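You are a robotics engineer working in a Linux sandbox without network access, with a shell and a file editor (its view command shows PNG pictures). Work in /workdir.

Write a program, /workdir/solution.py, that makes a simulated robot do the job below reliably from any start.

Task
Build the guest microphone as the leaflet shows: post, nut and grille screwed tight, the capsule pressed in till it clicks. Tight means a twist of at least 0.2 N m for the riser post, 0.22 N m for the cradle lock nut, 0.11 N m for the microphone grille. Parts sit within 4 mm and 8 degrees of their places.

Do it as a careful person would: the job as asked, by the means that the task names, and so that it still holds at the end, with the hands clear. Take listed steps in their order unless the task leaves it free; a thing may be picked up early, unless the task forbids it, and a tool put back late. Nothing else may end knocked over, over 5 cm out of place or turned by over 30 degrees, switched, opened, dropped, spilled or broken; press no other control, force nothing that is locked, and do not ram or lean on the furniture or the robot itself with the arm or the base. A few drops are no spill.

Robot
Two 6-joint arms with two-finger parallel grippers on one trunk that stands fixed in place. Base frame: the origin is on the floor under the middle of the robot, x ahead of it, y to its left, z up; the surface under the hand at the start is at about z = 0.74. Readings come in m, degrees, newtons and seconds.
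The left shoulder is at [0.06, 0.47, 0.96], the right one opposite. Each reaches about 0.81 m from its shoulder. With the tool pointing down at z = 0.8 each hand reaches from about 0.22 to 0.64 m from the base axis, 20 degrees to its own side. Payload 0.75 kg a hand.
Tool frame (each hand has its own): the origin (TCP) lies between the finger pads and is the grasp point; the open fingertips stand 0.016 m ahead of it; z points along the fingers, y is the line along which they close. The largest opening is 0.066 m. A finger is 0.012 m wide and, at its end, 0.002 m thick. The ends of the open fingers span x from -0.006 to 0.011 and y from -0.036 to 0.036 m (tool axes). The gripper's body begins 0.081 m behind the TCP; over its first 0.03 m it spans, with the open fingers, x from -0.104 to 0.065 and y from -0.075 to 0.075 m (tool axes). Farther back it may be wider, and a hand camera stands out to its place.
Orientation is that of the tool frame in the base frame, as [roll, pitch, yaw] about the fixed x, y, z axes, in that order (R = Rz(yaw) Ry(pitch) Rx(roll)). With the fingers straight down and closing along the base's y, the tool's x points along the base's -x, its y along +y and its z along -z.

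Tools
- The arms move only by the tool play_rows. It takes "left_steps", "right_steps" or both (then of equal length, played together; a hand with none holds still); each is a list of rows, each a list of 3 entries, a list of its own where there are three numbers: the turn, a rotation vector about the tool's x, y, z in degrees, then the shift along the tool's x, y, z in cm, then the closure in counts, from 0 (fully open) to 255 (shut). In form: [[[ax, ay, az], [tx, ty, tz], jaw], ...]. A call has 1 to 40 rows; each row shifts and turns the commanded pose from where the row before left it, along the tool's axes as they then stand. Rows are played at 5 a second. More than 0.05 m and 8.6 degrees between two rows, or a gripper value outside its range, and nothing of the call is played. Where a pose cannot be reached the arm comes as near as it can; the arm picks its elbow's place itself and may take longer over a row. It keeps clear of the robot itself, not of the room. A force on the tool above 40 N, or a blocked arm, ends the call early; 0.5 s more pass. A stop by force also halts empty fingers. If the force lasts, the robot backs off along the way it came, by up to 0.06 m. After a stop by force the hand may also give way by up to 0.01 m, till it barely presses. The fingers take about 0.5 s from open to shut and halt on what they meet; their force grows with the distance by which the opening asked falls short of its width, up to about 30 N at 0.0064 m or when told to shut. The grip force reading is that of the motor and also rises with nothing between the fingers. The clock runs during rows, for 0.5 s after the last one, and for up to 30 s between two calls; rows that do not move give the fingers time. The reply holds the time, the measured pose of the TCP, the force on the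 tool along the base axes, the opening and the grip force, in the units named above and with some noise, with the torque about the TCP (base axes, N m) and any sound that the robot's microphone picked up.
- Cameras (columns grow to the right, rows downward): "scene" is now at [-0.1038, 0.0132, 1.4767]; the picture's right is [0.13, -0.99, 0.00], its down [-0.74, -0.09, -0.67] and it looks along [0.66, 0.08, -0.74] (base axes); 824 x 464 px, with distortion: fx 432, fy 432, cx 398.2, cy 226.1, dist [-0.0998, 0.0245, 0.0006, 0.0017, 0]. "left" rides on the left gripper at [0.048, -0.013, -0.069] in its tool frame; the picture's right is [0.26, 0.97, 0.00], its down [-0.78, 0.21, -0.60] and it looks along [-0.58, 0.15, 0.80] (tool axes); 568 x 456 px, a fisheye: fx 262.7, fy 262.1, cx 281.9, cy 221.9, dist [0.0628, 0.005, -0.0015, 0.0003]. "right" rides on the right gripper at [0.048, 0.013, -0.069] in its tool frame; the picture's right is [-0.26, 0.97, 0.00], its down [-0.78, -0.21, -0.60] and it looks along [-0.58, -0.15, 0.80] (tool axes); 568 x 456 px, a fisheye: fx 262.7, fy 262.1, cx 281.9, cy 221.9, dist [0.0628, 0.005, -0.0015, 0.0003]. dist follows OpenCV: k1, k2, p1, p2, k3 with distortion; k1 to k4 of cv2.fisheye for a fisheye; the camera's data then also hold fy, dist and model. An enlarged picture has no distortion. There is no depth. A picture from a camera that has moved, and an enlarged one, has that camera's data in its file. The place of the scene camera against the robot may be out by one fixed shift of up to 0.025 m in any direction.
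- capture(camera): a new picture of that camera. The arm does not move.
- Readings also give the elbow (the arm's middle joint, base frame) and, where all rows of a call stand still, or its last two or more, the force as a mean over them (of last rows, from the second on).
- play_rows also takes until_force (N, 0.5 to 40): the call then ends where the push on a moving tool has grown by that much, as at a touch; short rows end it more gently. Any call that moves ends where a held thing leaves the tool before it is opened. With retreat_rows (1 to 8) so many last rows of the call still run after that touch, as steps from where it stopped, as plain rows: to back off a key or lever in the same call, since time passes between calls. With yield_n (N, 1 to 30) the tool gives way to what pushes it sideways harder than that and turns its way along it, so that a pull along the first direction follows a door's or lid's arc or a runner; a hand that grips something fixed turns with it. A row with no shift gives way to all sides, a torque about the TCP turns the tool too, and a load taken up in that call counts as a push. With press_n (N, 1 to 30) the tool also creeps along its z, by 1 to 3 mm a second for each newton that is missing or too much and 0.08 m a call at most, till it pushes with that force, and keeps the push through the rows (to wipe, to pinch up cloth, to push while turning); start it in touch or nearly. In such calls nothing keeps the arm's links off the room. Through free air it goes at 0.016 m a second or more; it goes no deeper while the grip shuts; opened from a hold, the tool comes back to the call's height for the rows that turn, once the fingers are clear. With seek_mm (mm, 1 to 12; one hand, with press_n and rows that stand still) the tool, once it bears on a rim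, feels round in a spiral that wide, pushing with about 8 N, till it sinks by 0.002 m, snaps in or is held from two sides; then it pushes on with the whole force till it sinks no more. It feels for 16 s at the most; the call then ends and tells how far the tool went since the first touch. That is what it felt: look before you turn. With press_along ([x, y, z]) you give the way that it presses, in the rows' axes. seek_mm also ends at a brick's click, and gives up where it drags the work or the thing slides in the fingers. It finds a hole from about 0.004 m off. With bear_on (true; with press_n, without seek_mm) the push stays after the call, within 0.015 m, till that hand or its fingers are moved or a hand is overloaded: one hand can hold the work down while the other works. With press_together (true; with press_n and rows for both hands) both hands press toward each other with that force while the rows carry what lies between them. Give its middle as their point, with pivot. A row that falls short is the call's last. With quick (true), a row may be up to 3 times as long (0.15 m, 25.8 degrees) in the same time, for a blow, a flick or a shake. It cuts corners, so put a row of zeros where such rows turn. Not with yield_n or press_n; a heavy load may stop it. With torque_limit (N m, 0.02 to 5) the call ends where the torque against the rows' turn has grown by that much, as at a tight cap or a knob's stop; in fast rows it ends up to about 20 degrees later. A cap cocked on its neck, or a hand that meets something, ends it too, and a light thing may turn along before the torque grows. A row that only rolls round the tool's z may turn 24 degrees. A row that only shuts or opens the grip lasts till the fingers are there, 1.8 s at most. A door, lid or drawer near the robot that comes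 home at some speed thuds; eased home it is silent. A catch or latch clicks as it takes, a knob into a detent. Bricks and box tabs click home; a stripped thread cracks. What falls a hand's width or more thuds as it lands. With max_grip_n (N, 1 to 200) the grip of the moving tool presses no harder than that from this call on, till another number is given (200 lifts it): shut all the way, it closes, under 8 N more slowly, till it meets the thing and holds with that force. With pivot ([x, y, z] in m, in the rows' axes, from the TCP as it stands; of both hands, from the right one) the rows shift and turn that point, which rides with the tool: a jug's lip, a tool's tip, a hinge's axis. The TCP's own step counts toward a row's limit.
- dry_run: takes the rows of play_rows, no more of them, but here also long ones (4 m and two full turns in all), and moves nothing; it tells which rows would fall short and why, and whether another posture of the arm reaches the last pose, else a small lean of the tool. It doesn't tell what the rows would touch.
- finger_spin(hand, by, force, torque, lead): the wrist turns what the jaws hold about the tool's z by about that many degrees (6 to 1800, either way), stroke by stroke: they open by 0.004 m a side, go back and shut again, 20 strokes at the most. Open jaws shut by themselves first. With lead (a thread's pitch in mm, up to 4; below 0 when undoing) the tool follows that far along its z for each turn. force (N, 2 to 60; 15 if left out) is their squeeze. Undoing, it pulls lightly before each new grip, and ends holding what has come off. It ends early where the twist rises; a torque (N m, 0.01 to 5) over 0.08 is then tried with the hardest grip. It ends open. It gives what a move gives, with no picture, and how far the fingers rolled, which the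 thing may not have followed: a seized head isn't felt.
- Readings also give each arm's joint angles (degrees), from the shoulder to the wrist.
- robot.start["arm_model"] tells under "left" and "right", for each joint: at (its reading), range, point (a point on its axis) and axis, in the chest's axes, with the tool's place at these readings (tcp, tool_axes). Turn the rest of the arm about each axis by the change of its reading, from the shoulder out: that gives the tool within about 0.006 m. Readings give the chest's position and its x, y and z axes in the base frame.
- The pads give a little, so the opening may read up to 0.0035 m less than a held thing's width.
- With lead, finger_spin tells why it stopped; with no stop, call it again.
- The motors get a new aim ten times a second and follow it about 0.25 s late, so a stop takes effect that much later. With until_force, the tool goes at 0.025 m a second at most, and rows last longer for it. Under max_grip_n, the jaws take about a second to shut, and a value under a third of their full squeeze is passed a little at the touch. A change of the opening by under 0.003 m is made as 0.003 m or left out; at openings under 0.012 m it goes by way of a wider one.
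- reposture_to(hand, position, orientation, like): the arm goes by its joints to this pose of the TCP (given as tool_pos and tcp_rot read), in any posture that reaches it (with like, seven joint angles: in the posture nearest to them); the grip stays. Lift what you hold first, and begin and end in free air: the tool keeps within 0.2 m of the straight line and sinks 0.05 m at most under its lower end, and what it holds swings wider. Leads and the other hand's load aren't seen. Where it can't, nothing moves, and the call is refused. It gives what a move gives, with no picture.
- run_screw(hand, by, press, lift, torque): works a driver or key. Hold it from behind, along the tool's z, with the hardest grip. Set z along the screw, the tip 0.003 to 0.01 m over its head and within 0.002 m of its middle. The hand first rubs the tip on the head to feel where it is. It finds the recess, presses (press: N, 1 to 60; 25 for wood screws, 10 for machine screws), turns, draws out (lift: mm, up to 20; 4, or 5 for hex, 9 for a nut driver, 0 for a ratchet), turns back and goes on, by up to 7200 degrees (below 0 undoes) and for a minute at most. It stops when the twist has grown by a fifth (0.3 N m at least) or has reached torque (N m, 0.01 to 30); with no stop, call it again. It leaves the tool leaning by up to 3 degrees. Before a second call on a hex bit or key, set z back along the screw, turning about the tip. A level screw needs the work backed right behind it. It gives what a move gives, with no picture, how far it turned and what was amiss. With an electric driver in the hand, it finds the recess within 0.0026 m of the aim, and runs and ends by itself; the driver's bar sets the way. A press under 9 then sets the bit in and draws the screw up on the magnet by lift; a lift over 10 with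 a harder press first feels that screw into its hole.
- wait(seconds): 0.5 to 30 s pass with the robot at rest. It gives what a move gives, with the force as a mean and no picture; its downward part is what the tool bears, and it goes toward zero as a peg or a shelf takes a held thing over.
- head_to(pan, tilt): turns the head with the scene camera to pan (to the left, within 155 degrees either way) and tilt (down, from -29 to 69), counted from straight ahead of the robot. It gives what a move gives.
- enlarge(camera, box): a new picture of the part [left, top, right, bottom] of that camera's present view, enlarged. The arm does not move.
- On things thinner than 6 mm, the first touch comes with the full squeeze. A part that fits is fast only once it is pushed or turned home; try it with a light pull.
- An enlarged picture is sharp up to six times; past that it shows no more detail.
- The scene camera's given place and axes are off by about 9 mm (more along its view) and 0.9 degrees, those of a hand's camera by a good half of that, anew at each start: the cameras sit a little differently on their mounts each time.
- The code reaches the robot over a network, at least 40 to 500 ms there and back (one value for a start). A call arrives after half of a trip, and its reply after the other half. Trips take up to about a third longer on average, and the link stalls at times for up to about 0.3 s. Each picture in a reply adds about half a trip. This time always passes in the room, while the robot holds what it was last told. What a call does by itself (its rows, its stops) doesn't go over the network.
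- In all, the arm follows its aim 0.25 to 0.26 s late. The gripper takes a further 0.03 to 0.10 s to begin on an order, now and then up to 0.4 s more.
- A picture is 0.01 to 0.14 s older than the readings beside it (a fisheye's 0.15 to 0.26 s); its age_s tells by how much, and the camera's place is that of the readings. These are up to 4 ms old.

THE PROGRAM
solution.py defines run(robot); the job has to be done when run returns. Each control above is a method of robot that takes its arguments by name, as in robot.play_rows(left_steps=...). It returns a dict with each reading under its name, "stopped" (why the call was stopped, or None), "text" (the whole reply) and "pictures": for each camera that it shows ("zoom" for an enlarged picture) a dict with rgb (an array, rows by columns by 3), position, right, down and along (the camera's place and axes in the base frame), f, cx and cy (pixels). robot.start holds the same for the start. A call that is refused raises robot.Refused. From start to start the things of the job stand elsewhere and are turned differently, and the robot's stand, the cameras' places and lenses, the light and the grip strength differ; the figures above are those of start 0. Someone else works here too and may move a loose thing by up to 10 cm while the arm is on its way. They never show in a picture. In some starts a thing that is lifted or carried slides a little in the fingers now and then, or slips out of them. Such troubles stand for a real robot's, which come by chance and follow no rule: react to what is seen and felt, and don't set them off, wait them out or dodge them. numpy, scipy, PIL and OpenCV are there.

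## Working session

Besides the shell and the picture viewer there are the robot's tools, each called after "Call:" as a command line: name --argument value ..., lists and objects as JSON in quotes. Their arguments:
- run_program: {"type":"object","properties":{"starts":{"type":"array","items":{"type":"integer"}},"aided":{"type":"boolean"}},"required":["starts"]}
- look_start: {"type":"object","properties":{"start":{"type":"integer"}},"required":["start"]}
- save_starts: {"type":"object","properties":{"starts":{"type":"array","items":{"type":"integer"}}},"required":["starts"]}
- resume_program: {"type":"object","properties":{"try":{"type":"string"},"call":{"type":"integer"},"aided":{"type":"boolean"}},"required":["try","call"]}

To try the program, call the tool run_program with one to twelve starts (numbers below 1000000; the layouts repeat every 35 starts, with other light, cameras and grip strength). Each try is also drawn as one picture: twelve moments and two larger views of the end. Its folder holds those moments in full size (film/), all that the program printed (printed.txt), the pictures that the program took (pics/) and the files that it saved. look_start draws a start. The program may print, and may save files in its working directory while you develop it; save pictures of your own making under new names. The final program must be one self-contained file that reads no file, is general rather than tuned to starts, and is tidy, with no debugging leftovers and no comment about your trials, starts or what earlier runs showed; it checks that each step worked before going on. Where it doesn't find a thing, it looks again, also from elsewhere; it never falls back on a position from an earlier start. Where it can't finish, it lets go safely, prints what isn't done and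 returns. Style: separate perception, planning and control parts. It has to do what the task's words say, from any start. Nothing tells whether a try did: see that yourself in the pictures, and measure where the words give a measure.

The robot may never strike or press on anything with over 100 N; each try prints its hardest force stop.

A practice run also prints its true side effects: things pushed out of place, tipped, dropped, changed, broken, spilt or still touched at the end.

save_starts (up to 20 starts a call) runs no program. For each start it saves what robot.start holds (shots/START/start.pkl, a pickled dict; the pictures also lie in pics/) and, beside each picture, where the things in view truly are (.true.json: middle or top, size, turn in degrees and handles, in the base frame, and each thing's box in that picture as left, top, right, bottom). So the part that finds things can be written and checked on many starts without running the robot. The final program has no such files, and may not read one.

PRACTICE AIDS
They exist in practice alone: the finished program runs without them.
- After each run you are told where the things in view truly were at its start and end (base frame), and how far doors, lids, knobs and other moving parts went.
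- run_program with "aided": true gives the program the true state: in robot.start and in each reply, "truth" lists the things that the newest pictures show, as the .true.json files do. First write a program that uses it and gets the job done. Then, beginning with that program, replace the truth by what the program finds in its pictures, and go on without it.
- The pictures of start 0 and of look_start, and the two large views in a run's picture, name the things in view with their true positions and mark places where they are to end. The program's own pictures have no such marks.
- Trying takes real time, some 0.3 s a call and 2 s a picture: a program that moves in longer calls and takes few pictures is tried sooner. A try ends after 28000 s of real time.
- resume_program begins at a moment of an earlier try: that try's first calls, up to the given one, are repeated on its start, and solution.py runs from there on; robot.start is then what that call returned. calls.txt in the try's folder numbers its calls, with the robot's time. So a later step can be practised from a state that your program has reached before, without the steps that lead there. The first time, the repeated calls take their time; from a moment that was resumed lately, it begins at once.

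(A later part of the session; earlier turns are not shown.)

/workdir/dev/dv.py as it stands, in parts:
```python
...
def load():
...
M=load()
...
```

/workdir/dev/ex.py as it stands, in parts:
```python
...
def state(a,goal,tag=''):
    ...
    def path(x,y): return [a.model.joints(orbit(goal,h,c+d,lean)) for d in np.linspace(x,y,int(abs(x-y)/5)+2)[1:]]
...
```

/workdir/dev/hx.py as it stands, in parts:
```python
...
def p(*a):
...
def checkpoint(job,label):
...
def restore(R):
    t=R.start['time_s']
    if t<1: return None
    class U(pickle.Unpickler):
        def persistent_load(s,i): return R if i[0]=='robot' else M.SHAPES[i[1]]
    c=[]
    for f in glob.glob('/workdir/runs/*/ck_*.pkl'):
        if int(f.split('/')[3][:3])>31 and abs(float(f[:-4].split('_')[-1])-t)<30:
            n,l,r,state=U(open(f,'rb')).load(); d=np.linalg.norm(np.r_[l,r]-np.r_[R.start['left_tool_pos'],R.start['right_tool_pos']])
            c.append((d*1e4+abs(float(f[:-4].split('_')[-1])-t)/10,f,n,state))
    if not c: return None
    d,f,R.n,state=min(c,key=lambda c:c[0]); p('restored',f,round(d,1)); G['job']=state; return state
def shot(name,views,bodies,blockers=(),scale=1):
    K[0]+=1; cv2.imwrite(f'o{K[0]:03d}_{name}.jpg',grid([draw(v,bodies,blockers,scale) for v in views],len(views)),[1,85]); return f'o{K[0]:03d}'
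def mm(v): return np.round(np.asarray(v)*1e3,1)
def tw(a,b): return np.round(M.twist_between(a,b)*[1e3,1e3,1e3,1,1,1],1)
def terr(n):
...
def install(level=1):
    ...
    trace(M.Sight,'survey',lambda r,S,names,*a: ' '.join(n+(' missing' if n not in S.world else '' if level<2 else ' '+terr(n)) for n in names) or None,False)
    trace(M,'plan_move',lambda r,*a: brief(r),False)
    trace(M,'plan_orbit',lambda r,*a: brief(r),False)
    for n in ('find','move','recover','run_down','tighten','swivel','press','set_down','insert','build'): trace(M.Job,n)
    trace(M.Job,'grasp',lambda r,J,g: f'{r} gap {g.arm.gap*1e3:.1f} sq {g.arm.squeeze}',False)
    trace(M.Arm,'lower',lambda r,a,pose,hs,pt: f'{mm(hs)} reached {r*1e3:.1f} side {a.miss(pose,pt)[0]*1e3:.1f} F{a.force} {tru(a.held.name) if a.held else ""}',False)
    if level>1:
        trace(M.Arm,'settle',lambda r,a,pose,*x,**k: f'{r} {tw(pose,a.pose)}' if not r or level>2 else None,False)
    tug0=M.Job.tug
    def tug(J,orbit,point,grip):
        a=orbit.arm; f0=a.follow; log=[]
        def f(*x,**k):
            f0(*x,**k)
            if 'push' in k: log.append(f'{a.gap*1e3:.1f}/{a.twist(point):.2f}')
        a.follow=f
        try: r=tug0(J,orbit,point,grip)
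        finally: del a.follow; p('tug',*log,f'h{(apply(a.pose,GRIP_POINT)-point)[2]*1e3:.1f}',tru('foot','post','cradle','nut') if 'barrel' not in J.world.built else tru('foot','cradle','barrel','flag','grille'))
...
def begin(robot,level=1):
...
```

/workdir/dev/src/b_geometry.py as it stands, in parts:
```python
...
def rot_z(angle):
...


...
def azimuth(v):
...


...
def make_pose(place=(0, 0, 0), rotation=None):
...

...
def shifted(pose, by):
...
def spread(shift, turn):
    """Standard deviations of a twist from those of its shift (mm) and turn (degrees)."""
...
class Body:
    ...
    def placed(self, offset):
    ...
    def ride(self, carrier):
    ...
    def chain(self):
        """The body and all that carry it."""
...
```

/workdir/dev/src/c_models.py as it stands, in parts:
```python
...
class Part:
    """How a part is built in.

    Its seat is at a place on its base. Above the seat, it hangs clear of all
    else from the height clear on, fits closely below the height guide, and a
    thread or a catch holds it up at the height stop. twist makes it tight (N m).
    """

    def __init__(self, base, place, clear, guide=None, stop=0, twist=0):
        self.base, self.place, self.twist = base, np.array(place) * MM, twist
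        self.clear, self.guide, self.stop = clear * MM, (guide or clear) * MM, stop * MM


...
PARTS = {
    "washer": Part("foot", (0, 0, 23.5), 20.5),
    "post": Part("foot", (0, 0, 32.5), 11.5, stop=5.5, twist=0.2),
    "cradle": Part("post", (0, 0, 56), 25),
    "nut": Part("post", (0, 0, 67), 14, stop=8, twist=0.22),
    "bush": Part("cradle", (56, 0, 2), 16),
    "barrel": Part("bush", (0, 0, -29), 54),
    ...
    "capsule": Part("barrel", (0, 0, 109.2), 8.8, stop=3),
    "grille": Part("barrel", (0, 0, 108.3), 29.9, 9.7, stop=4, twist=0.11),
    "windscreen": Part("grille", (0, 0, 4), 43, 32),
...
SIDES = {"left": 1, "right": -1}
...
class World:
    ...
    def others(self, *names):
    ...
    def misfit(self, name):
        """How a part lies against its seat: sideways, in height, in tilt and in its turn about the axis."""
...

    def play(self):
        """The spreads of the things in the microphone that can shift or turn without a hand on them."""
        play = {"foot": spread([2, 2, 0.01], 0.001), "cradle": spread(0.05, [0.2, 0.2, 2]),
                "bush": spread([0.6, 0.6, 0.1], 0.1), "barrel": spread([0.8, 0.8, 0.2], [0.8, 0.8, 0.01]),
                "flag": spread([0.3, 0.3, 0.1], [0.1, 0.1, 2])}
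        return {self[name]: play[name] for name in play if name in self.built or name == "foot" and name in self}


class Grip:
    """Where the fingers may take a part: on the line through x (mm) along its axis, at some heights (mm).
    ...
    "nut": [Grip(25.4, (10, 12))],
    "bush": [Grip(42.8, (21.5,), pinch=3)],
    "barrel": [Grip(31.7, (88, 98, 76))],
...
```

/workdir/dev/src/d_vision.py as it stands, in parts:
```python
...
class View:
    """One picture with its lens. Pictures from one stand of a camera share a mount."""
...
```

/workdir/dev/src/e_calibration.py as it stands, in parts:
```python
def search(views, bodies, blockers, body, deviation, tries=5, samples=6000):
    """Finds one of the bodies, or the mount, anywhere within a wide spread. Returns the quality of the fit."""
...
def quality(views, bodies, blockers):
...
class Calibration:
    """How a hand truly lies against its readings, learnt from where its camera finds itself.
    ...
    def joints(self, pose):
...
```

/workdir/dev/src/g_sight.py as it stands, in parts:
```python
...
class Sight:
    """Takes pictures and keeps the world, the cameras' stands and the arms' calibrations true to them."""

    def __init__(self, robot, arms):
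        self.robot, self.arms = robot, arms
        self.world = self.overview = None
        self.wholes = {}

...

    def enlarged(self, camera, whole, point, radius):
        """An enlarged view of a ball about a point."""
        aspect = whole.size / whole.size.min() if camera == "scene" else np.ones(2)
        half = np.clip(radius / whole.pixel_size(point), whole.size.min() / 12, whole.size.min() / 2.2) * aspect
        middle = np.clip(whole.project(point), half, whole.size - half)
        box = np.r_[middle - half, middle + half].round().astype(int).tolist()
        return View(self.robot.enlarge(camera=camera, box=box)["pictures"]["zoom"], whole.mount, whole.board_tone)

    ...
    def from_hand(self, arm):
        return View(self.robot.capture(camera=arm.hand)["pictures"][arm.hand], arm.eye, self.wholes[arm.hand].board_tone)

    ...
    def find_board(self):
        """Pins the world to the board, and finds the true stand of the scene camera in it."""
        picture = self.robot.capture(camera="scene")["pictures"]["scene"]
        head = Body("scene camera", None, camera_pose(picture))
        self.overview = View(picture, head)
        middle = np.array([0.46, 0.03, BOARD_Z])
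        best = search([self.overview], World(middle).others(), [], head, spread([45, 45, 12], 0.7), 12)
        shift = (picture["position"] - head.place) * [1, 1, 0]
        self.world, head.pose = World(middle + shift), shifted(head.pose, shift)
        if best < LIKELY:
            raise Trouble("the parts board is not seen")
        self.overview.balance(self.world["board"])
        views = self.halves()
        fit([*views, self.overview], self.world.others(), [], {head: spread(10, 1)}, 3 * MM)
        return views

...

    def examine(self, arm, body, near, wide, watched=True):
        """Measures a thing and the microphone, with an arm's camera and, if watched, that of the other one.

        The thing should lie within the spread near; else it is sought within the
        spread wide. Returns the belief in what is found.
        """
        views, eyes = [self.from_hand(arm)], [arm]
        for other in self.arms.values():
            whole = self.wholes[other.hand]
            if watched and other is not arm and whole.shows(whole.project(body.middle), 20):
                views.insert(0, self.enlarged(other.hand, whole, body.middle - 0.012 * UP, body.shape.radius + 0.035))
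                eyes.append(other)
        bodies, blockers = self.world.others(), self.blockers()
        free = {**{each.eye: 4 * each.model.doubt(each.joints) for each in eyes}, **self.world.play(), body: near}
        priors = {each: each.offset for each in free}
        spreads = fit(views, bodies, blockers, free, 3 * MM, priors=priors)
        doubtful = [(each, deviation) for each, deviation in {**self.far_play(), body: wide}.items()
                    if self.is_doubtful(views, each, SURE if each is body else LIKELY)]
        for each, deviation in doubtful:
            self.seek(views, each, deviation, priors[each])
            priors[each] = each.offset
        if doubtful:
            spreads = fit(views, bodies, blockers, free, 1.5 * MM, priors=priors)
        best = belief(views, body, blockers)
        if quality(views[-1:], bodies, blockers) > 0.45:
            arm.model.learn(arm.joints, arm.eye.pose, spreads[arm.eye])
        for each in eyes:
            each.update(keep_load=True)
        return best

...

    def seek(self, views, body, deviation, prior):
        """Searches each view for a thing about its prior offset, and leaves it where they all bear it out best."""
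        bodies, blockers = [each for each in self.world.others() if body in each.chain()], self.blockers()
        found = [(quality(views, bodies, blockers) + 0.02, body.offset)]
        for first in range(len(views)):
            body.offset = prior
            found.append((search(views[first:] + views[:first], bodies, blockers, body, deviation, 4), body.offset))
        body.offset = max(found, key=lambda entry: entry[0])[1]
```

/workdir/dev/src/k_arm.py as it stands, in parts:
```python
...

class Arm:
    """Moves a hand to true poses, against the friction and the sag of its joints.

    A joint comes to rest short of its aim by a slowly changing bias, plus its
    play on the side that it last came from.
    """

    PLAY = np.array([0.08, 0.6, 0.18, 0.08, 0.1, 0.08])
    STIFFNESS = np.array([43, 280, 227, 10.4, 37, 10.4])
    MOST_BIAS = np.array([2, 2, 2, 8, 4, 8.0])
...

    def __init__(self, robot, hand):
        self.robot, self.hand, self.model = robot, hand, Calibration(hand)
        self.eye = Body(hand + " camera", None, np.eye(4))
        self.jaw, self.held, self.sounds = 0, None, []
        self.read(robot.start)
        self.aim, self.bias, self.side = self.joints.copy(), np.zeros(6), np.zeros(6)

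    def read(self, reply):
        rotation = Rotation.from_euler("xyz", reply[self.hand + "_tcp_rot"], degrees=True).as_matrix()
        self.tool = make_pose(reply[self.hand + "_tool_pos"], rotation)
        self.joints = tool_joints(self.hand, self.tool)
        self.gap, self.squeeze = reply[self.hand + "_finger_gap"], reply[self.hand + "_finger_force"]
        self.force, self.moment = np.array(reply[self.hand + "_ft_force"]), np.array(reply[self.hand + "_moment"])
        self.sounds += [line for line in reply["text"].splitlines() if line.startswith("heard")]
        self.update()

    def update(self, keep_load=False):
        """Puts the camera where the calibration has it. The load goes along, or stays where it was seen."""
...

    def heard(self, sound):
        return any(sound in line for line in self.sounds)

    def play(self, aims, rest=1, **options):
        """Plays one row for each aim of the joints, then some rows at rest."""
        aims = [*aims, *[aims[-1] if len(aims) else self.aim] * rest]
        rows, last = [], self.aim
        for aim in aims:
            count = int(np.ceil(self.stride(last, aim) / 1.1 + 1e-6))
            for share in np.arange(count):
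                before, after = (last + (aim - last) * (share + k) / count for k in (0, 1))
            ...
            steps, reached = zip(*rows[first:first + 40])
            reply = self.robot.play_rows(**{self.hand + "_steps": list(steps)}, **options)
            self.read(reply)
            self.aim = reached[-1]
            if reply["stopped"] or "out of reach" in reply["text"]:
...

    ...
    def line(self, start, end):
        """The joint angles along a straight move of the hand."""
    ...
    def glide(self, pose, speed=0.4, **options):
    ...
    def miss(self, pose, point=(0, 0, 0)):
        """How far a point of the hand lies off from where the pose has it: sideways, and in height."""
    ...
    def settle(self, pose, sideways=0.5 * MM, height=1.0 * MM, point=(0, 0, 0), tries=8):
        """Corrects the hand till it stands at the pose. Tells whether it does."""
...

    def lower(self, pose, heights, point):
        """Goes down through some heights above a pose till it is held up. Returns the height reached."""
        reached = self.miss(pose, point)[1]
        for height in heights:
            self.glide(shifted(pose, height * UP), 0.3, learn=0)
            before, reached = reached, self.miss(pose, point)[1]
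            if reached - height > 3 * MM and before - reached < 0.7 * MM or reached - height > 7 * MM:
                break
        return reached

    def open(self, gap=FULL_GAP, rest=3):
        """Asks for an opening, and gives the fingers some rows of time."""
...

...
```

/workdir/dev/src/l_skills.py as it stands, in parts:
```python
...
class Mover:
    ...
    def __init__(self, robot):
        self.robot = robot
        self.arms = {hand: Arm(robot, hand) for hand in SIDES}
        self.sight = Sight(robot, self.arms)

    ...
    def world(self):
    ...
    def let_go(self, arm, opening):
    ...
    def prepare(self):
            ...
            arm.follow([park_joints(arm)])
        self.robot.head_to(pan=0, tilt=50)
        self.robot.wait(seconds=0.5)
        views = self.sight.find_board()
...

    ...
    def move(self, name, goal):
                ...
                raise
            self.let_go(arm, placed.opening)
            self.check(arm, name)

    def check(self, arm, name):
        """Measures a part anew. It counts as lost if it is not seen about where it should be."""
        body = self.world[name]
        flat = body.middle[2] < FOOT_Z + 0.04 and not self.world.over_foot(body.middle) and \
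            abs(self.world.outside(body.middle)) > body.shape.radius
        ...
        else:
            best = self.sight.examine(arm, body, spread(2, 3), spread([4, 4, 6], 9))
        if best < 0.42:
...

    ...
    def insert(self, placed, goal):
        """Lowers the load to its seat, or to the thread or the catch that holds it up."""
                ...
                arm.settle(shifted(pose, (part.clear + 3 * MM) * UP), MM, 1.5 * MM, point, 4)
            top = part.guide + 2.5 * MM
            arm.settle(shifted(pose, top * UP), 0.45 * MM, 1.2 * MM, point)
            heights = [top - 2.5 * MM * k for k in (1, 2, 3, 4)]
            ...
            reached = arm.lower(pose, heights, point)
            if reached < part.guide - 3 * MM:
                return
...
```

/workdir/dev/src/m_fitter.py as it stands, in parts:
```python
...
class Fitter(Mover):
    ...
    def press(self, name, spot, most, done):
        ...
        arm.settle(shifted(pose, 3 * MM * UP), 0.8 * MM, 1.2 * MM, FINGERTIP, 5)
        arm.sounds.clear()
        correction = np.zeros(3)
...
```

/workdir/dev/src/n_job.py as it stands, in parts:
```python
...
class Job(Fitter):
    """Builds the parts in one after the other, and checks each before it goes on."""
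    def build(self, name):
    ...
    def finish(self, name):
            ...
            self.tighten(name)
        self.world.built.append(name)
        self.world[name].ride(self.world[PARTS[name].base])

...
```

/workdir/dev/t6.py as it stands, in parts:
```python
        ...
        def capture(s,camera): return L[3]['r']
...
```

```bash
W=300 /workdir/dev/log
```

```text
=== 035_start1
survey flag err [0 0 0] tilt 0/0 yaw 57 bush err [0 0 1] tilt 0/0 yaw -12 ring err [0 0 1] tilt 1/0 yaw -116 barrel err [0 0 0] tilt 0/0 yaw -90 capsule err [ 0  0 -1] tilt 90/90 yaw -3 windscreen err [ 2  0 -1] tilt 10/14 yaw -108 grille err [0 0 0] tilt 0/0 yaw -2 cpu5
find_camera 0.89 [ 47.9 -13.1 -69.2]
locate left 0.77 [ 0. -0.  0.  0.  0.  0.]
locate left 0.74 [ 0.1  0.   0.1  0.   0.  -0. ]
locate left 0.75 [-0.   0.1 -0.2 -0.  -0.   0. ]
locate left 0.69 [ 0.2 -0.  -0.1  0.   0.  -0. ]
locate left 0.77 [-0.2  0.5  0.4 -0.   0.  -0.1]
locate left 0.76 [ 0.1 -0.1 -0.1  0.  -0.  -0. ]
locate left 0.81 [ 0.3  0.5 -0.5 -0.1 -0.  -0.1]
find_camera 0.92 [ 48.4  14.4 -73.1]
locate right 0.82 [ 0. -0. -0.  0.  0. -0.]
locate right 0.77 [-0. -0. -0.  0.  0.  0.]
locate right 0.82 [-0.  0. -0. -0. -0.  0.]
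locate right 0.74 [-0.1  0.1 -0.2  0.  -0.  -0. ]
locate right 0.79 [-0.1 -0.1  0.3  0.   0.   0. ]
locate right 0.77 [-0.1 -0.   0.1 -0.  -0.  -0. ]
locate right 0.84 [-0.1  0.2  0.1 -0.  -0.   0. ]
== checkpoint prepared call 49 t 1123.0
build bush [49 t1123]
 move bush [49 t1123]
  plan_move <left bush final=False lean 55 cam -0.8 h21.5 c1.0 [ -3  44  99 -93  44 130]> <left bush final=True lean 55 cam -0.8 h21.5 c1.2 [-42  50  63 -63  34  77]>
   locate right 0.75 [ 0.1  0.2 -0.1 -0.  -0.  -0. ]
   examine o001 bush 0.83 err [0 0 1] tilt 0/0 yaw -12  eye ['l[0.2 0. ]']
  grasp True gap 39.8 sq 0.9
  insert <left bush final=True lean 55 cam -0.8 h21.5 c1.2 [-42  50  63 -64  34  77]> [59 t1140]
   examine o002 bush 0.77 err [0 0 0] tilt 2/1 yaw -33 misfit s0.5 h18.8 t1.7 y0.0 eye ['l[0.2 0.1]', 'r[1.3 0.1]']
   settle False [-1.  -0.6  2.6  0.  -0.2 -0.4]
   lower [16.  13.5 11.   8.5  2.  -0.5 -3. ] reached 22.0 side 1.7 F[-0.4  0.7  0.6] bush:[ -9 -58 125]y-33t3
   examine o003 bush 0.79 err [ 0  0 -1] tilt 3/3 yaw -33 misfit s1.6 h25.3 t3.0 y0.0 eye ['l[0.1 0. ]', 'r[1.2 0.2]']
   lower [16.  13.5 11.   8.5  2.  -0.5 -3. ] reached 0.7 side 0.2 F[-1.4  2.4  2.5] bush:[ -9 -54 111]y-32t21
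   seek bush
  examine o004 bush 0.88 err [0 0 0] tilt 20/20 yaw -34 misfit s1.4 h8.9 t19.7 y0.0 eye ['l[0.4 0. ]', 'r[0.9 0.1]']
 move bush [96 t1183]
  plan_move <right bush final=False lean 56 cam 0.8 h21.5 c1.0 [28 39 85 72 47 70]> <right bush final=True lean 75 cam 1.0 h21.5 c1.0 [  55   39  105 -128   46  -27]>
   locate left 0.74 [-0.2 -0.3 -0.3  0.  -0.   0. ]
   examine o005 bush 0.89 err [0 0 0] tilt 20/20 yaw -34 misfit s1.7 h8.9 t20.0 y0.0 eye ['r[0.3 0. ]', 'l[1.3 0.1]']
  grasp True gap 40.3 sq 0.1
  insert <right bush final=True lean 75 cam 1.0 h21.5 c1.0 [  55   39  104 -128   47  -27]> [106 t1201]
    seek bush
   examine o006 bush 0.43 err [-2 -3  3] tilt 2/0 yaw -42 misfit s3.2 h3.2 t1.8 y0.0 eye ['r[0.4 0. ]', 'l[1.1 0.3]']
    seek bush
   examine o007 bush 0.87 err [ 1 -1  0] tilt 0/0 yaw -42 misfit s0.4 h-0.1 t0.8 y0.0 eye ['r[0.4 0. ]', 'l[0.9 0.3]']
   lower [16.  13.5 11.   8.5  2.  -0.5 -3. ] reached 0.6 side 1.5 F[ 0.2 -0.5  1.2] bush:[-10 -55 103]y-42t0
  examine o008 bush 0.86 err [ 1 -1  0] tilt 0/0 yaw -42 misfit s0.3 h-0.1 t0.8 y0.0 eye ['r[0.3 0.1]', 'l[1.1 0.3]']
== checkpoint bush call 130 t 1235.7
build barrel [130 t1236]
 move barrel [130 t1236]
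  plan_move <right barrel final=False lean 75 cam 1.0 h88.0 c0.9 [ 25  39 114 137  52  21]> <right barrel final=True lean 75 cam 1.0 h88.0 c0.4 [ 28  36  99 109  50  45]>
   examine o009 barrel 0.74 err [0 0 0] tilt 0/0 yaw -90  eye ['r[0.5 0.1]']
  grasp True gap 30.7 sq 33.2
  insert <right barrel final=True lean 75 cam 1.0 h88.0 c0.4 [ 28  36  99 109  50  45]> [138 t1256]
   examine o010 barrel 0.76 err [ 1 -1  0] tilt 0/0 yaw -72 misfit s1.1 h59.7 t0.5 y0.0 eye ['r[0.5 0.1]', 'l[0.8 0.4]']
   lower [54.  51.5 49.  46.5 36.5 26.5 16.5  6.5  2.  -0.5 -3. ] reached 57.5 side 2.0 F[0.4 0.6 0.1] barrel:[ -9 -55 178]y-72t1
    seek cradle
    seek barrel
   examine o011 barrel 0.66 err [ 0  0 -3] tilt 0/1 yaw -72 misfit s0.5 h62.3 t0.3 y0.0 eye ['r[0.4 0.1]', 'l[0.7 0.1]']
   lower [54.  51.5 49.  46.5 36.5 26.5 16.5  6.5  2.  -0.5 -3. ] reached -2.6 side 1.3 F[-1.2 -1.4 -0.3] barrel:[ -9 -57 121]y-72t1
   seek foot
   seek cradle
  examine o012 barrel 0.81 err [ 0  0 -1] tilt 0/0 yaw -72 misfit s4.9 h-2.1 t0.2 y0.0 eye ['r[0.8 0.1]', 'l[1.  0.2]']
 move barrel [173 t1298]
  plan_move <right barrel final=False lean 75 cam 1.0 h88.0 c0.9 [ 27  36  99 109  51  45]> <right barrel final=True lean 75 cam 1.0 h88.0 c0.4 [ 28  36  99 109  50  45]>
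   examine o013 barrel 0.79 err [0 0 0] tilt 0/0 yaw -72 misfit s1.6 h-0.9 t0.3 y0.0 eye ['r[0.2 0.1]', 'l[1.  0.3]']
   settle False [ 0.2 -0.2 -0.4  0.1 -0.1 -0.1]
  grasp True gap 30.7 sq 32.6
  insert <right barrel final=True lean 75 cam 1.0 h88.0 c0.4 [ 28  36  99 109  50  45]> [185 t1316]
    seek cradle
    seek barrel
   examine o014 barrel 0.59 err [1 0 0] tilt 1/1 yaw -71 misfit s1.8 h63.0 t1.1 y0.0 eye ['r[0.2 0.1]', 'l[0.9 0.1]']
   lower [54.  51.5 49.  46.5 36.5 26.5 16.5  6.5  2.  -0.5 -3. ] reached 0.1 side 0.3 F[-1.3 -0.3  0.6] barrel:[-10 -57 121]y-71t1
   seek foot
   seek cradle
   seek barrel
  examine o015 barrel 0.72 err [ 1  0 -3] tilt 1/0 yaw -70 misfit s6.9 h-3.2 t0.5 y0.0 eye ['r[0.5 0.1]', 'l[1.1 0.2]']
 move barrel [209 t1344]
  plan_move <right barrel final=False lean 75 cam 1.0 h88.0 c0.9 [ 27  37  99 109  52  44]> <right barrel final=True lean 75 cam 1.0 h88.0 c0.4 [ 28  36 100 110  50  44]>
    seek foot
    seek cradle
   examine o016 barrel 0.79 err [ 1  0 -1] tilt 0/0 yaw -70 misfit s3.3 h-1.8 t0.4 y0.0 eye ['r[0.2 0. ]', 'l[1.6 0.1]']
  grasp True gap 30.7 sq 33.5
  insert <right barrel final=True lean 75 cam 1.0 h88.0 c0.4 [ 28  36 100 110  50  44]> [218 t1360]
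   examine o017 barrel 0.80 err [ 1 -1  0] tilt 2/2 yaw -70 misfit s3.3 h64.1 t2.6 y0.0 eye ['r[0.3 0.1]', 'l[0.5 0.4]']
   lower [54.  51.5 49.  46.5 36.5 26.5 16.5  6.5  2.  -0.5 -3. ] reached 57.0 side 1.5 F[ 0.2  0.6 -1. ] barrel:[-11 -56 178]y-70t1
    seek cradle
    seek barrel
   examine o018 barrel 0.66 err [ 0  0 -3] tilt 0/0 yaw -71 misfit s1.3 h61.3 t0.5 y0.0 eye ['r[0.3 0. ]', 'l[0.5 0.2]']
   lower [54.  51.5 49.  46.5 36.5 26.5 16.5  6.5  2.  -0.5 -3. ] reached 0.1 side 1.5 F[0.1 0.9 0.7] barrel:[-10 -57 124]y-70t1
   seek foot
   seek cradle
   seek barrel
  examine o019 barrel 0.68 err [ 1  0 -3] tilt 1/0 yaw -70 misfit s6.0 h-3.4 t0.8 y0.0 eye ['r[0.3 0. ]', 'l[1.7 0.1]']
 move barrel [249 t1395]
  plan_move <right barrel final=False lean 74 cam 1.0 h88.0 c0.9 [ 28  36 100 110  50  44]> <right barrel final=True lean 75 cam 1.0 h88.0 c0.4 [ 28  36 100 110  51  44]>
    seek foot
    seek cradle
   examine o020 barrel 0.78 err [ 1  0 -1] tilt 0/0 yaw -70 misfit s2.7 h-1.7 t0.5 y0.0 eye ['r[0.2 0. ]', 'l[2.  0.2]']
  grasp True gap 30.7 sq 32.7
  insert <right barrel final=True lean 75 cam 1.0 h88.0 c0.4 [ 28  36 100 110  51  44]> [257 t1410]
    seek cradle
    seek barrel
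   examine o021 barrel 0.65 err [ 1  1 -3] tilt 1/2 yaw -69 misfit s3.4 h61.5 t1.1 y0.0 eye ['r[0.3 0. ]', 'l[1.3 0.2]']
   lower [54.  51.5 49.  46.5 36.5 26.5 16.5  6.5  2.  -0.5 -3. ] reached 53.5 side 1.9 F[-0.6 -0.1  2.3] barrel:[-10 -57 178]y-70t1
    seek cradle
    seek barrel
   examine o022 barrel 0.62 err [ 1  1 -4] tilt 1/1 yaw -69 misfit s0.5 h64.0 t0.2 y0.0 eye ['r[0.3 0.1]', 'l[1.1 0.1]']
   settle False [-0.3 -0.9 -2.  -0.3  0.  -0. ]
   lower [54.  51.5 49.  46.5 36.5 26.5 16.5  6.5  2.  -0.5 -3. ] reached 49.8 side 3.0 F[-0.8 -1.2  6.4] barrel:[-10 -57 173]y-70t1
   seek cradle
   seek barrel
  examine o023 barrel 0.28 err [ -3 -29  36] tilt 37/0 yaw -65 misfit s29.1 h47.6 t36.9 y0.0 eye ['r[0.4 0.1]', 'l[0.4 0.1]']
  !! Trouble the barrel is not where it was thought to be
 recover barrel [290 t1448]
 !! Trouble the barrel could not be built in
Traceback (most recent call last):
  File "solution.py", line 21, in run
    job.build(n); checkpoint(job,n)
    ~~~~~~~~~^^^
  File "/workdir/dev/hx.py", line 84, in g
    try: r=f(*a,**k)
           ~^^^^^^^^
  File "/workdir/dev/src/n_job.py", line 22, in build
    raise Trouble(f"the {name} could not be built in")
M.Trouble: the barrel could not be built in
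```

```bash
/workdir/dev/see 035 2 2 4 7 11 12 15
```

```text
(no output)
```

View /workdir/dev/v/a.png

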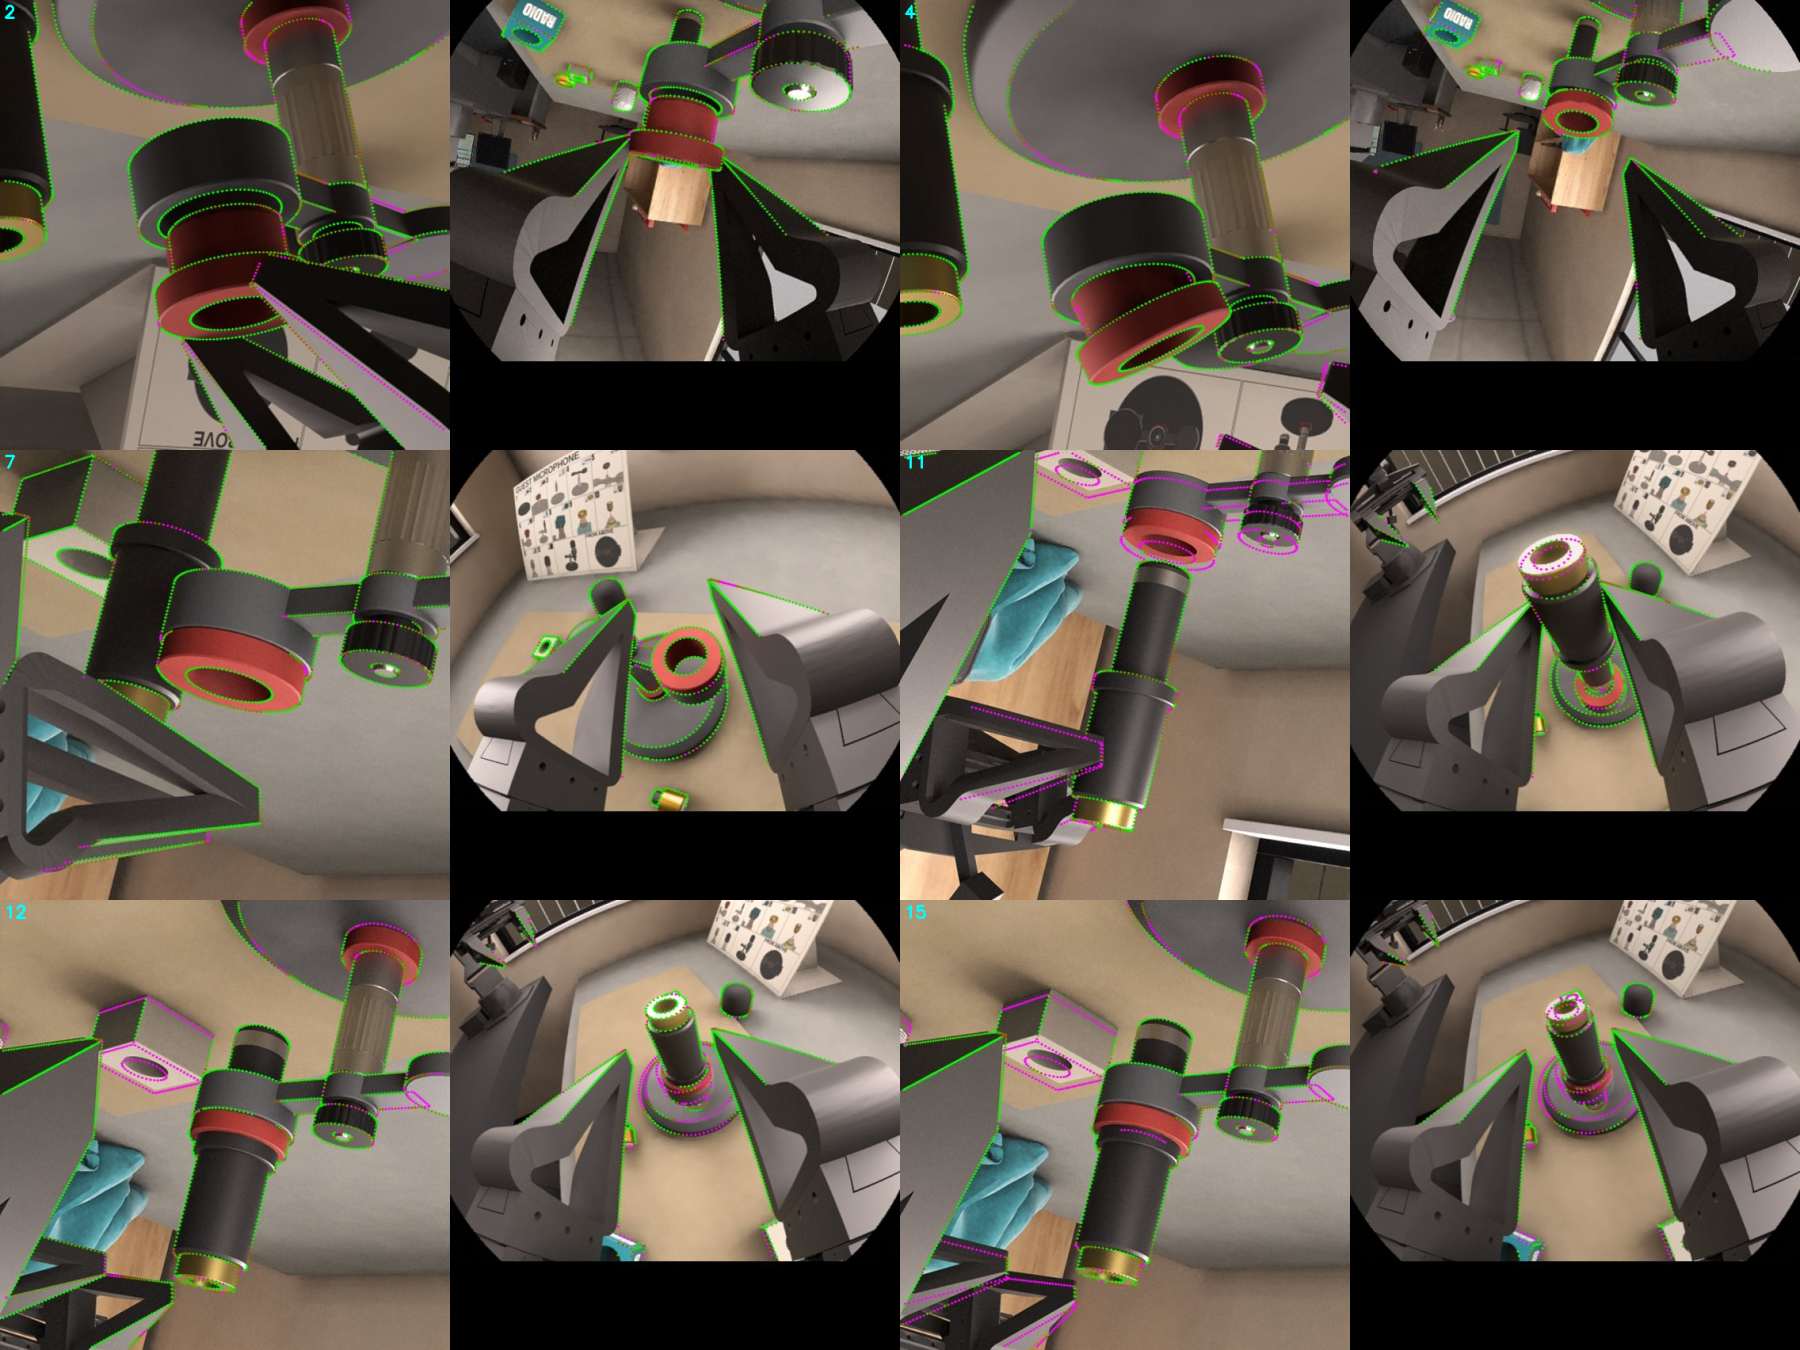

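```bash
cd /workdir/runs/035_start1; ls pics | wc -l; python - <<'E'
import json,glob
for f in sorted(glob.glob('pics/*.json')):
    if 'true' in f: continue
    d=json.load(open(f))
    if 'zoom' in f and d['position'][1]>0.05 and d['position'][2]<1.3: print(f[5:8],[round(x,4) for x in d['position']],[round(x,4) for x in d['along']],round(d['f'],1),round(d['cx'],1),round(d['cy'],1),d.get('width'),d.get('height'))
print(d.keys())
E
```

```text
148
623 [0.3526, 0.2123, 1.0184] [0.5526, -0.2245, -0.8027] 352.9 274.7 299.0 None None
709 [0.2488, 0.2729, 1.0063] [0.748, -0.6154, -0.2485] 1842.5 644.4 587.4 None None
719 [0.2483, 0.273, 1.0064] [0.7483, -0.6163, -0.2456] 1845.3 658.2 528.6 None None
723 [0.2482, 0.273, 1.0065] [0.7483, -0.6165, -0.2451] 1845.3 658.2 528.6 None None
737 [0.248, 0.2731, 1.007] [0.7487, -0.6168, -0.2431] 1839.8 637.5 616.3 None None
751 [0.2481, 0.2733, 1.0076] [0.7488, -0.6172, -0.2416] 1186.3 569.2 295.9 None None
763 [0.2481, 0.2733, 1.0077] [0.7488, -0.6172, -0.2412] 1185.1 573.8 275.8 None None
782 [0.248, 0.2733, 1.0078] [0.7489, -0.6173, -0.2407] 1230.2 543.4 473.7 None None
785 [0.248, 0.2733, 1.0078] [0.749, -0.6173, -0.2407] 1230.2 543.4 473.7 None None
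799 [0.248, 0.2733, 1.0079] [0.749, -0.6173, -0.2405] 1195.5 576.1 283.3 None None
819 [0.248, 0.2733, 1.0079] [0.7491, -0.6173, -0.2404] 1229.0 547.9 465.8 None None
822 [0.248, 0.2733, 1.0079] [0.7491, -0.6173, -0.2404] 1227.7 542.8 478.4 None None
832 [0.248, 0.2733, 1.0079] [0.7491, -0.6173, -0.2403] 1176.0 571.6 286.0 None None
842 [0.248, 0.2733, 1.008] [0.7491, -0.6173, -0.2403] 1185.1 576.6 278.4 None None
860 [0.248, 0.2733, 1.008] [0.7492, -0.6172, -0.2403] 1219.2 543.6 466.9 None None
863 [0.248, 0.2733, 1.008] [0.7492, -0.6172, -0.2403] 1227.7 542.8 478.4 None None
872 [0.248, 0.2733, 1.008] [0.7492, -0.6172, -0.2403] 1185.1 576.6 280.8 None None
883 [0.248, 0.2733, 1.008] [0.7492, -0.6172, -0.2403] 1184.0 578.2 286.0 None None
901 [0.248, 0.2733, 1.008] [0.7492, -0.6171, -0.2403] 1195.5 567.3 323.6 None None
dict_keys(['position', 'right', 'down', 'along', 'f', 'cx', 'cy', 'age_s'])
```

```bash
cd /workdir/dev
python - <<'E'
def sub(f,*pairs):
    s=open(f).read()
    for a,b in zip(pairs[::2],pairs[1::2]):
        assert s.count(a)==1,(f,a,s.count(a)); s=s.replace(a,b)
    open(f,'w').write(s)
open('ed.py','w').write('''def sub(f,*pairs):
    f='/workdir/dev/'+f; s=open(f).read()
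    for a,b in zip(pairs[::2],pairs[1::2]):
        assert s.count(a)==1,(f,a,s.count(a)); s=s.replace(a,b)
    open(f,'w').write(s)
def cut(f,a,b,new):
    """replace from a up to (not including) b"""
    f='/workdir/dev/'+f; s=open(f).read(); assert s.count(a)==1,(f,a,s.count(a)); i=s.index(a); j=s.index(b,i+1) if b else len(s)
    open(f,'w').write(s[:i]+new+s[j:])
''')
from ed import *
sub('src/k_arm.py','''class Arm:
''','''class Link:
    """Passes calls on to the robot, and the readings of each reply to both arms."""

    def __init__(self, robot):
        self.robot, self.sounds = robot, []
        self.arms = {hand: Arm(self, hand, robot.start) for hand in SIDES}

    def call(self, control, **arguments):
        reply = getattr(self.robot, control)(**arguments)
        self.sounds += [line for line in reply["text"].splitlines() if line.startswith("heard")]
        for arm in self.arms.values():
            if arm.hand + "_tool_pos" in reply:
                arm.read(reply)
        return reply

    def heard(self, sound):
        return any(sound in line for line in self.sounds)


class Arm:
''','''    def __init__(self, robot, hand):
        self.robot, self.hand, self.model = robot, hand, Calibration(hand)''','''    def __init__(self, link, hand, start):
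        self.link, self.hand, self.model = link, hand, Calibration(hand)''',
'''self.jaw, self.held, self.sounds = 0, None, []
        self.read(robot.start)''','''self.jaw, self.held = 0, None
        self.read(start)''',
'''        self.sounds += [line for line in reply["text"].splitlines() if line.startswith("heard")]
        self.update()''','''        self.update()''',
'''    def heard(self, sound):
        return any(sound in line for line in self.sounds)

    def play''','''    def play''',
'''self.robot.play_rows(**{self.hand + "_steps": list(steps)}, **options)
            self.read(reply)
''','''self.link.call("play_rows", **{self.hand + "_steps": list(steps)}, **options)
''')
cut('src/k_arm.py','    def lower(self','    def open(self','''    def lower(self, pose, heights, point):
        """Goes down through some heights above a pose till it is held up. Returns the height reached."""
        free = self.force[2]
        for height in heights:
            self.glide(shifted(pose, height * UP), 0.3, learn=0)
            lag, push = self.miss(pose, point)[1] - height, self.force[2] - free
            if lag > 7 * MM or lag > 2.5 * MM and push > 3.5:
                break
        return self.miss(pose, point)[1]

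''')
sub('src/g_sight.py','''    def __init__(self, robot, arms):
        self.robot, self.arms = robot, arms''','''    def __init__(self, link):
        self.link, self.arms = link, link.arms''',
'''        return View(self.robot.enlarge(camera=camera, box=box)["pictures"]["zoom"], whole.mount, whole.board_tone)''',
'''        return View(self.link.call("enlarge", camera=camera, box=box)["pictures"]["zoom"], whole.mount, whole.board_tone)''',
'''        return View(self.robot.capture(camera=arm.hand)["pictures"][arm.hand], arm.eye, self.wholes[arm.hand].board_tone)''',
'''        return View(self.capture(arm.hand), arm.eye, self.wholes[arm.hand].board_tone)''',
'''self.robot.capture(camera="scene")["pictures"]["scene"]''','''self.capture("scene")''',
'''self.robot.capture(camera=arm.hand)["pictures"][arm.hand]''','''self.capture(arm.hand)''',
'''    def enlarged(self''','''    def capture(self, camera):
        return self.link.call("capture", camera=camera)["pictures"][camera]

    def enlarged(self''',
'''    def examine(self, arm, body, near, wide, watched=True):''','''    def examine(self, arm, body, near, wide, watched=True, elsewhere=()):''',
'''        The thing should lie within the spread near; else it is sought within the
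        spread wide. Returns the belief in what is found.''','''        The thing should lie within the spread near; else it is sought within the
        spread wide, also about the poses elsewhere. Returns the belief in what is found.''',
'''        priors = {each: each.offset for each in free}
''','''        priors = {each: each.offset if each is body else self.world.nominal(each) for each in free}
''',
'''            self.seek(views, each, deviation, priors[each])
''','''            self.seek(views, each, deviation, [priors[each], *(elsewhere if each is body else ())])
''')
cut('src/g_sight.py','    def seek(self',None,'''    def seek(self, views, body, deviation, priors):
        """Searches each view for a thing about some offsets, and leaves it where they all bear it out best."""
        bodies, blockers = [each for each in self.world.others() if body in each.chain()], self.blockers()
        found = [(quality(views, bodies, blockers) + 0.04, body.offset)]
        for prior, first in itertools.product(priors, range(len(views))):
            body.offset = prior
            found.append((search(views[first:] + views[:first], bodies, blockers, body, deviation, 4), body.offset))
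        body.offset = max(found, key=lambda entry: entry[0])[1]
''')
sub('src/c_models.py','''    def play(self):''','''    def nominal(self, body):
        """The offset of a body if it sat exactly on its seat, turned as it is. Only built-in parts have one of their own."""
        if body.name not in self.built:
            return body.offset
        return make_pose(PARTS[body.name].place, rot_z(azimuth(body.offset[:, 0])))

    def build_in(self, name):
        self[name].ride(self[PARTS[name].base])
        self.built.append(name)
        self[name].offset = self.nominal(self[name])

    def play(self):''',
'''    thread or a catch holds it up at the height stop. twist makes it tight (N m).
    """

    def __init__(self, base, place, clear, guide=None, stop=0, twist=0):
        self.base, self.place, self.twist = base, np.array(place) * MM, twist''','''    thread or a catch holds it up at the height stop. A part that does not stay
    round between the fingers is let slide in from the rim.
    """

    def __init__(self, base, place, clear, guide=None, stop=0, slides=False):
        self.base, self.place, self.slides = base, np.array(place) * MM, slides''',
', twist=0.2)',')',', twist=0.22)',')',', twist=0.11)',')','Part("cradle", (56, 0, 2), 16)','Part("cradle", (56, 0, 2), 16, slides=True)',
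'Grip(42.8, (21.5,), pinch=3)','Grip(42.8, (21.5,), pinch=2.5)')
sub('src/l_skills.py','''        self.robot = robot
        self.arms = {hand: Arm(robot, hand) for hand in SIDES}
        self.sight = Sight(robot, self.arms)''','''        self.link = Link(robot)
        self.arms, self.sight = self.link.arms, Sight(self.link)''',
'''self.robot.head_to(pan=0, tilt=50)
        self.robot.wait(seconds=0.5)''','''self.link.call("head_to", pan=0, tilt=50)
        self.link.call("wait", seconds=0.5)''',
'''            self.let_go(arm, placed.opening)
            self.check(arm, name)

    def check(self, arm, name):''','''            self.let_go(arm, placed.opening)
            elsewhere = [self.world[name].pose]
            if placed.stand.final:
                self.world[name].pose = shifted(elsewhere[0], (PARTS[name].stop - self.world.misfit(name)[1]) * UP)
            self.check(arm, name, elsewhere)

    def check(self, arm, name, elsewhere=()):''',
'''spread(2, 3), spread([4, 4, 6], 9))''','''spread(2, 3), spread([4, 4, 6], 9), elsewhere=elsewhere)''',
'''            top = part.guide + 2.5 * MM
''','''            if part.slides:
                arm.settle(shifted(pose, (part.guide + 2 * MM) * UP), 0.6 * MM, 1.2 * MM, point, 12)
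                return
            top = part.guide + 2.5 * MM
''','''            if reached < part.guide - 3 * MM:''','''            if reached < max(part.stop + 2.5 * MM, part.guide - 8 * MM):''')
sub('src/m_fitter.py','arm.sounds.clear()','self.link.sounds.clear()')
sub('src/n_job.py','''        self.world.built.append(name)
        self.world[name].ride(self.world[PARTS[name].base])''','''        self.world.build_in(name)''')
sub('hx.py','''    tug0=M.Job.tug''','''    fo0=M.Arm.follow
    def fo(a,path,*x,**k):
        j0,b0=a.joints.copy(),a.bias.copy(); fo0(a,path,*x,**k)
        with open('follow.txt','a') as f: print(int(a.hand=='left'),int(a.held is not None),int('push' in k),*np.round(np.r_[j0,path[-1],a.aim,a.side,b0,a.joints,a.force,a.moment],3),file=f)
    M.Arm.follow=fo
    tug0=M.Job.tug''',
'''    d,f,R.n,state=min(c,key=lambda c:c[0]); p('restored',f,round(d,1)); G['job']=state; return state''',
'''    d,f,R.n,state=min(c,key=lambda c:c[0]); p('restored',f,round(d,1)); G['job']=state
    if not hasattr(state,'link'):
        L=state.link=state.sight.link=M.Link.__new__(M.Link); L.robot,L.sounds,L.arms=R,[],state.arms
        for a in L.arms.values(): a.link=L
    return state''')
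E
cat > ../solution.py <<'E'
import sys; sys.path.insert(0,'/workdir/dev')
from hx import *
def run(robot):
    job,fresh=begin(robot,3); R=G['R']
    try:
        p(list(R.capture(camera='left').keys()))
        for n in ('bush','barrel','flag','ring'):
            job.build(n); checkpoint(job,n)
    except Exception: p(traceback.format_exc())
E
python -c "import hx"; tail -3 ../runs/035_start1/calls.txt | cut -c1-100; grep -n "wait" ../runs/035_start1/calls.txt | cut -c1-80 | tail -4
```

```text
825 1451.2 s play_rows
826 1452.5 s play_rows
827 1454.5 s play_rows
534:534 1049.6 s wait
538:538 1056.5 s wait
583:583 1123.0 s wait
664:664 1235.7 s wait
```

Call:
resume_program --try "035_start1" --call 583 --aided true

```text
start 1: the program ran to its end; ended at 1203 s after 54 calls; force stops 0; side effects: none; picture: runs/036_start1/film.png
truly, at the start (base frame, m): red damping washer middle [0.437, 0.155, 0.754], turned -72.0 degrees; grey shock cradle middle [0.385, 0.301, 0.759], turned -90.0 degrees; red cradle bush middle [0.575, 0.292, 0.762], turned -12.0 degrees; microphone barrel middle [0.505, -0.136, 0.809], turned -90.0 degrees; teal station flag middle [0.351, -0.199, 0.766], turned 57.0 degrees; yellow marker ring middle [0.358, -0.409, 0.755], turned -116.0 degrees; foam windscreen middle [0.644, 0.12, 0.772], turned -108.0 degrees; riser post middle [0.573, 0.202, 0.761], turned -12.0 degrees; cradle lock nut middle [0.453, 0.212, 0.756], turned -151.0 degrees; microphone capsule middle [0.396, -0.055, 0.762], turned -3.0 degrees; microphone grille middle [0.481, -0.363, 0.774], turned -2.0 degrees; beige parts board middle [0.465, -0.015, 0.76], turned -90.0 degrees; cast microphone foot middle [0.505, -0.015, 0.772], turned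 -90.0 degrees
truly, at the end (base frame, m): red damping washer middle [0.503, -0.015, 0.778], turned -11.0 degrees; grey shock cradle middle [0.501, -0.019, 0.848], turned -103.0 degrees; red cradle bush middle [0.555, -0.032, 0.784], turned -175.0 degrees; microphone barrel middle [0.505, -0.136, 0.809], turned -90.0 degrees; teal station flag middle [0.351, -0.199, 0.766], turned 57.0 degrees; yellow marker ring middle [0.358, -0.409, 0.755], turned -116.0 degrees; foam windscreen middle [0.644, 0.12, 0.772], turned -108.0 degrees; riser post middle [0.502, -0.015, 0.823], turned 47.0 degrees; cradle lock nut middle [0.502, -0.015, 0.856], turned 119.0 degrees; microphone capsule middle [0.396, -0.055, 0.762], turned -3.0 degrees; microphone grille middle [0.481, -0.363, 0.774], turned -2.0 degrees
Trying again: the bush is not where it was thought to be.
Trying again: no grasp of the bush is free.
Trying again: no grasp of the bush is free.
Trying again: no grasp of the bush is free.
```

```bash
W=220 /workdir/dev/log
```

```text
=== 036_start1
restored /workdir/runs/035_start1/ck_49_1123.0.pkl 13.8
['stopped', 'text', 'taken', 'truth', 'pictures']
build bush [50 t1122]
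 move bush [50 t1122]
  plan_move <left bush final=False lean 55 cam -0.8 h21.5 c1.0 [ -3  44  99 -93  44 130]> <left bush final=True lean 55 cam -0.8 h21.5 c1.2 [-42  50  63 -63  34  77]>
   locate right 0.73 o001
   examine o002 bush 0.84 err [0 1 1] tilt 0/0 yaw -12  eye ['l[0.2 0. ]']
   settle True [-0.4 -0.1  0.8  0.2  0.2 -0.1]
  grasp True gap 40.8 sq 1.2
  insert <left bush final=True lean 55 cam -0.8 h21.5 c1.2 [-42  50  63 -64  34  77]> [59 t1138]
    seek bush
   examine o003 bush 0.37 err [-15 -12   4] tilt 12/31 yaw -37 misfit s12.5 h19.3 t11.8 y0.0 eye ['l[0.2 0.1]', 'r[0.8 0.1]']
    seek bush
   examine o004 bush 0.38 err [-22 -15  -3] tilt 11/27 yaw -22 misfit s6.7 h16.2 t10.7 y0.0 eye ['l[0.4 0.1]', 'r[0.6 0.1]']
   settle True [ 0.2  0.2  0.   0.3 -0.  -0. ]
   seek bush
  examine o005 bush 0.01 err [-66 -37  64] tilt 8/175 yaw -175 misfit s1.1 h-5.3 t8.3 y0.0 eye ['l[0.3 0. ]', 'r[1.2 0.1]']
  !! Trouble the bush is not where it was thought to be
 recover bush [75 t1159]
 find bush [78 t1165]
  locate left 0.71 o006
  locate right 0.73 o007
  survey bush missing
  survey bush err [ 0 -1  1] tilt 180/175 yaw -175
 move bush [85 t1174]
  plan_move None
  !! Trouble no grasp of the bush is free
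 recover bush [85 t1174]
 move bush [91 t1185]
  plan_move None
  !! Trouble no grasp of the bush is free
 recover bush [91 t1185]
 move bush [97 t1194]
  plan_move None
  !! Trouble no grasp of the bush is free
 recover bush [97 t1194]
  # 103 play_rows ['right hand out of reach, approached as far as the arm can: row 6 (row 6: joint 5 at its end (1 is at the shoulder); short by 0.005 m and 0.0 degrees)']
  !! Trouble the right arm was stopped: out of reach
Traceback (most recent call last):
  File "/workdir/dev/src/n_job.py", line 18, in build
    self.move(name, lambda: self.world.seat(name))
    ~~~~~~~~~^^^^^^^^^^^^^^^^^^^^^^^^^^^^^^^^^^^^^
  File "/workdir/dev/hx.py", line 88, in g
    try: r=f(*a,**k)
           ~^^^^^^^^
  File "/workdir/dev/src/l_skills.py", line 116, in move
    raise Trouble(f"no grasp of the {name} is free")
M.Trouble: no grasp of the bush is free

During handling of the above exception, another exception occurred:

Traceback (most recent call last):
  File "solution.py", line 8, in run
    job.build(n); checkpoint(job,n)
    ~~~~~~~~~^^^
  File "/workdir/dev/hx.py", line 88, in g
    try: r=f(*a,**k)
           ~^^^^^^^^
  File "/workdir/dev/src/n_job.py", line 21, in build
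    self.recover(name)
    ~~~~~~~~~~~~^^^^^^
  File "/workdir/dev/hx.py", line 88, in g
    try: r=f(*a,**k)
           ~^^^^^^^^
  File "/workdir/dev/src/n_job.py", line 38, in recover
    self.let_go(arm, min(arm.gap + 0.012, FULL_GAP))
    ~~~~~~~~~~~^^^^^^^^^^^^^^^^^^^^^^^^^^^^^^^^^^^^^
  File "/workdir/dev/src/l_skills.py", line 56, in let_go
    arm.glide(way_out(self.room(arm), arm.pose, opening), rest=2, learn=0.5)
    ~~~~~~~~~^^^^^^^^^^^^^^^^^^^^^^^^^^^^^^^^^^^^^^^^^^^^^^^^^^^^^^^^^^^^^^^
  File "/workdir/dev/src/k_arm.py", line 151, in glide
    self.follow(self.line(self.pose, pose), speed, **options)
    ~~~~~~~~~~~^^^^^^^^^^^^^^^^^^^^^^^^^^^^^^^^^^^^^^^^^^^^^^
  File "/workdir/dev/hx.py", line 133, in fo
    j0,b0=a.joints.copy(),a.bias.copy(); fo0(a,path,*x,**k)
                                         ~~~^^^^^^^^^^^^^^^
  File "/workdir/dev/src/k_arm.py", line 128, in follow
    self.play(aims, rest, **options)
    ~~~~~~~~~^^^^^^^^^^^^^^^^^^^^^^^
  File "/workdir/dev/src/k_arm.py", line 99, in play
    raise Trouble(f"the {self.hand} arm was stopped: {reply['stopped'] or 'out of reach'}")
M.Trouble: the right arm was stopped: out of reach
```

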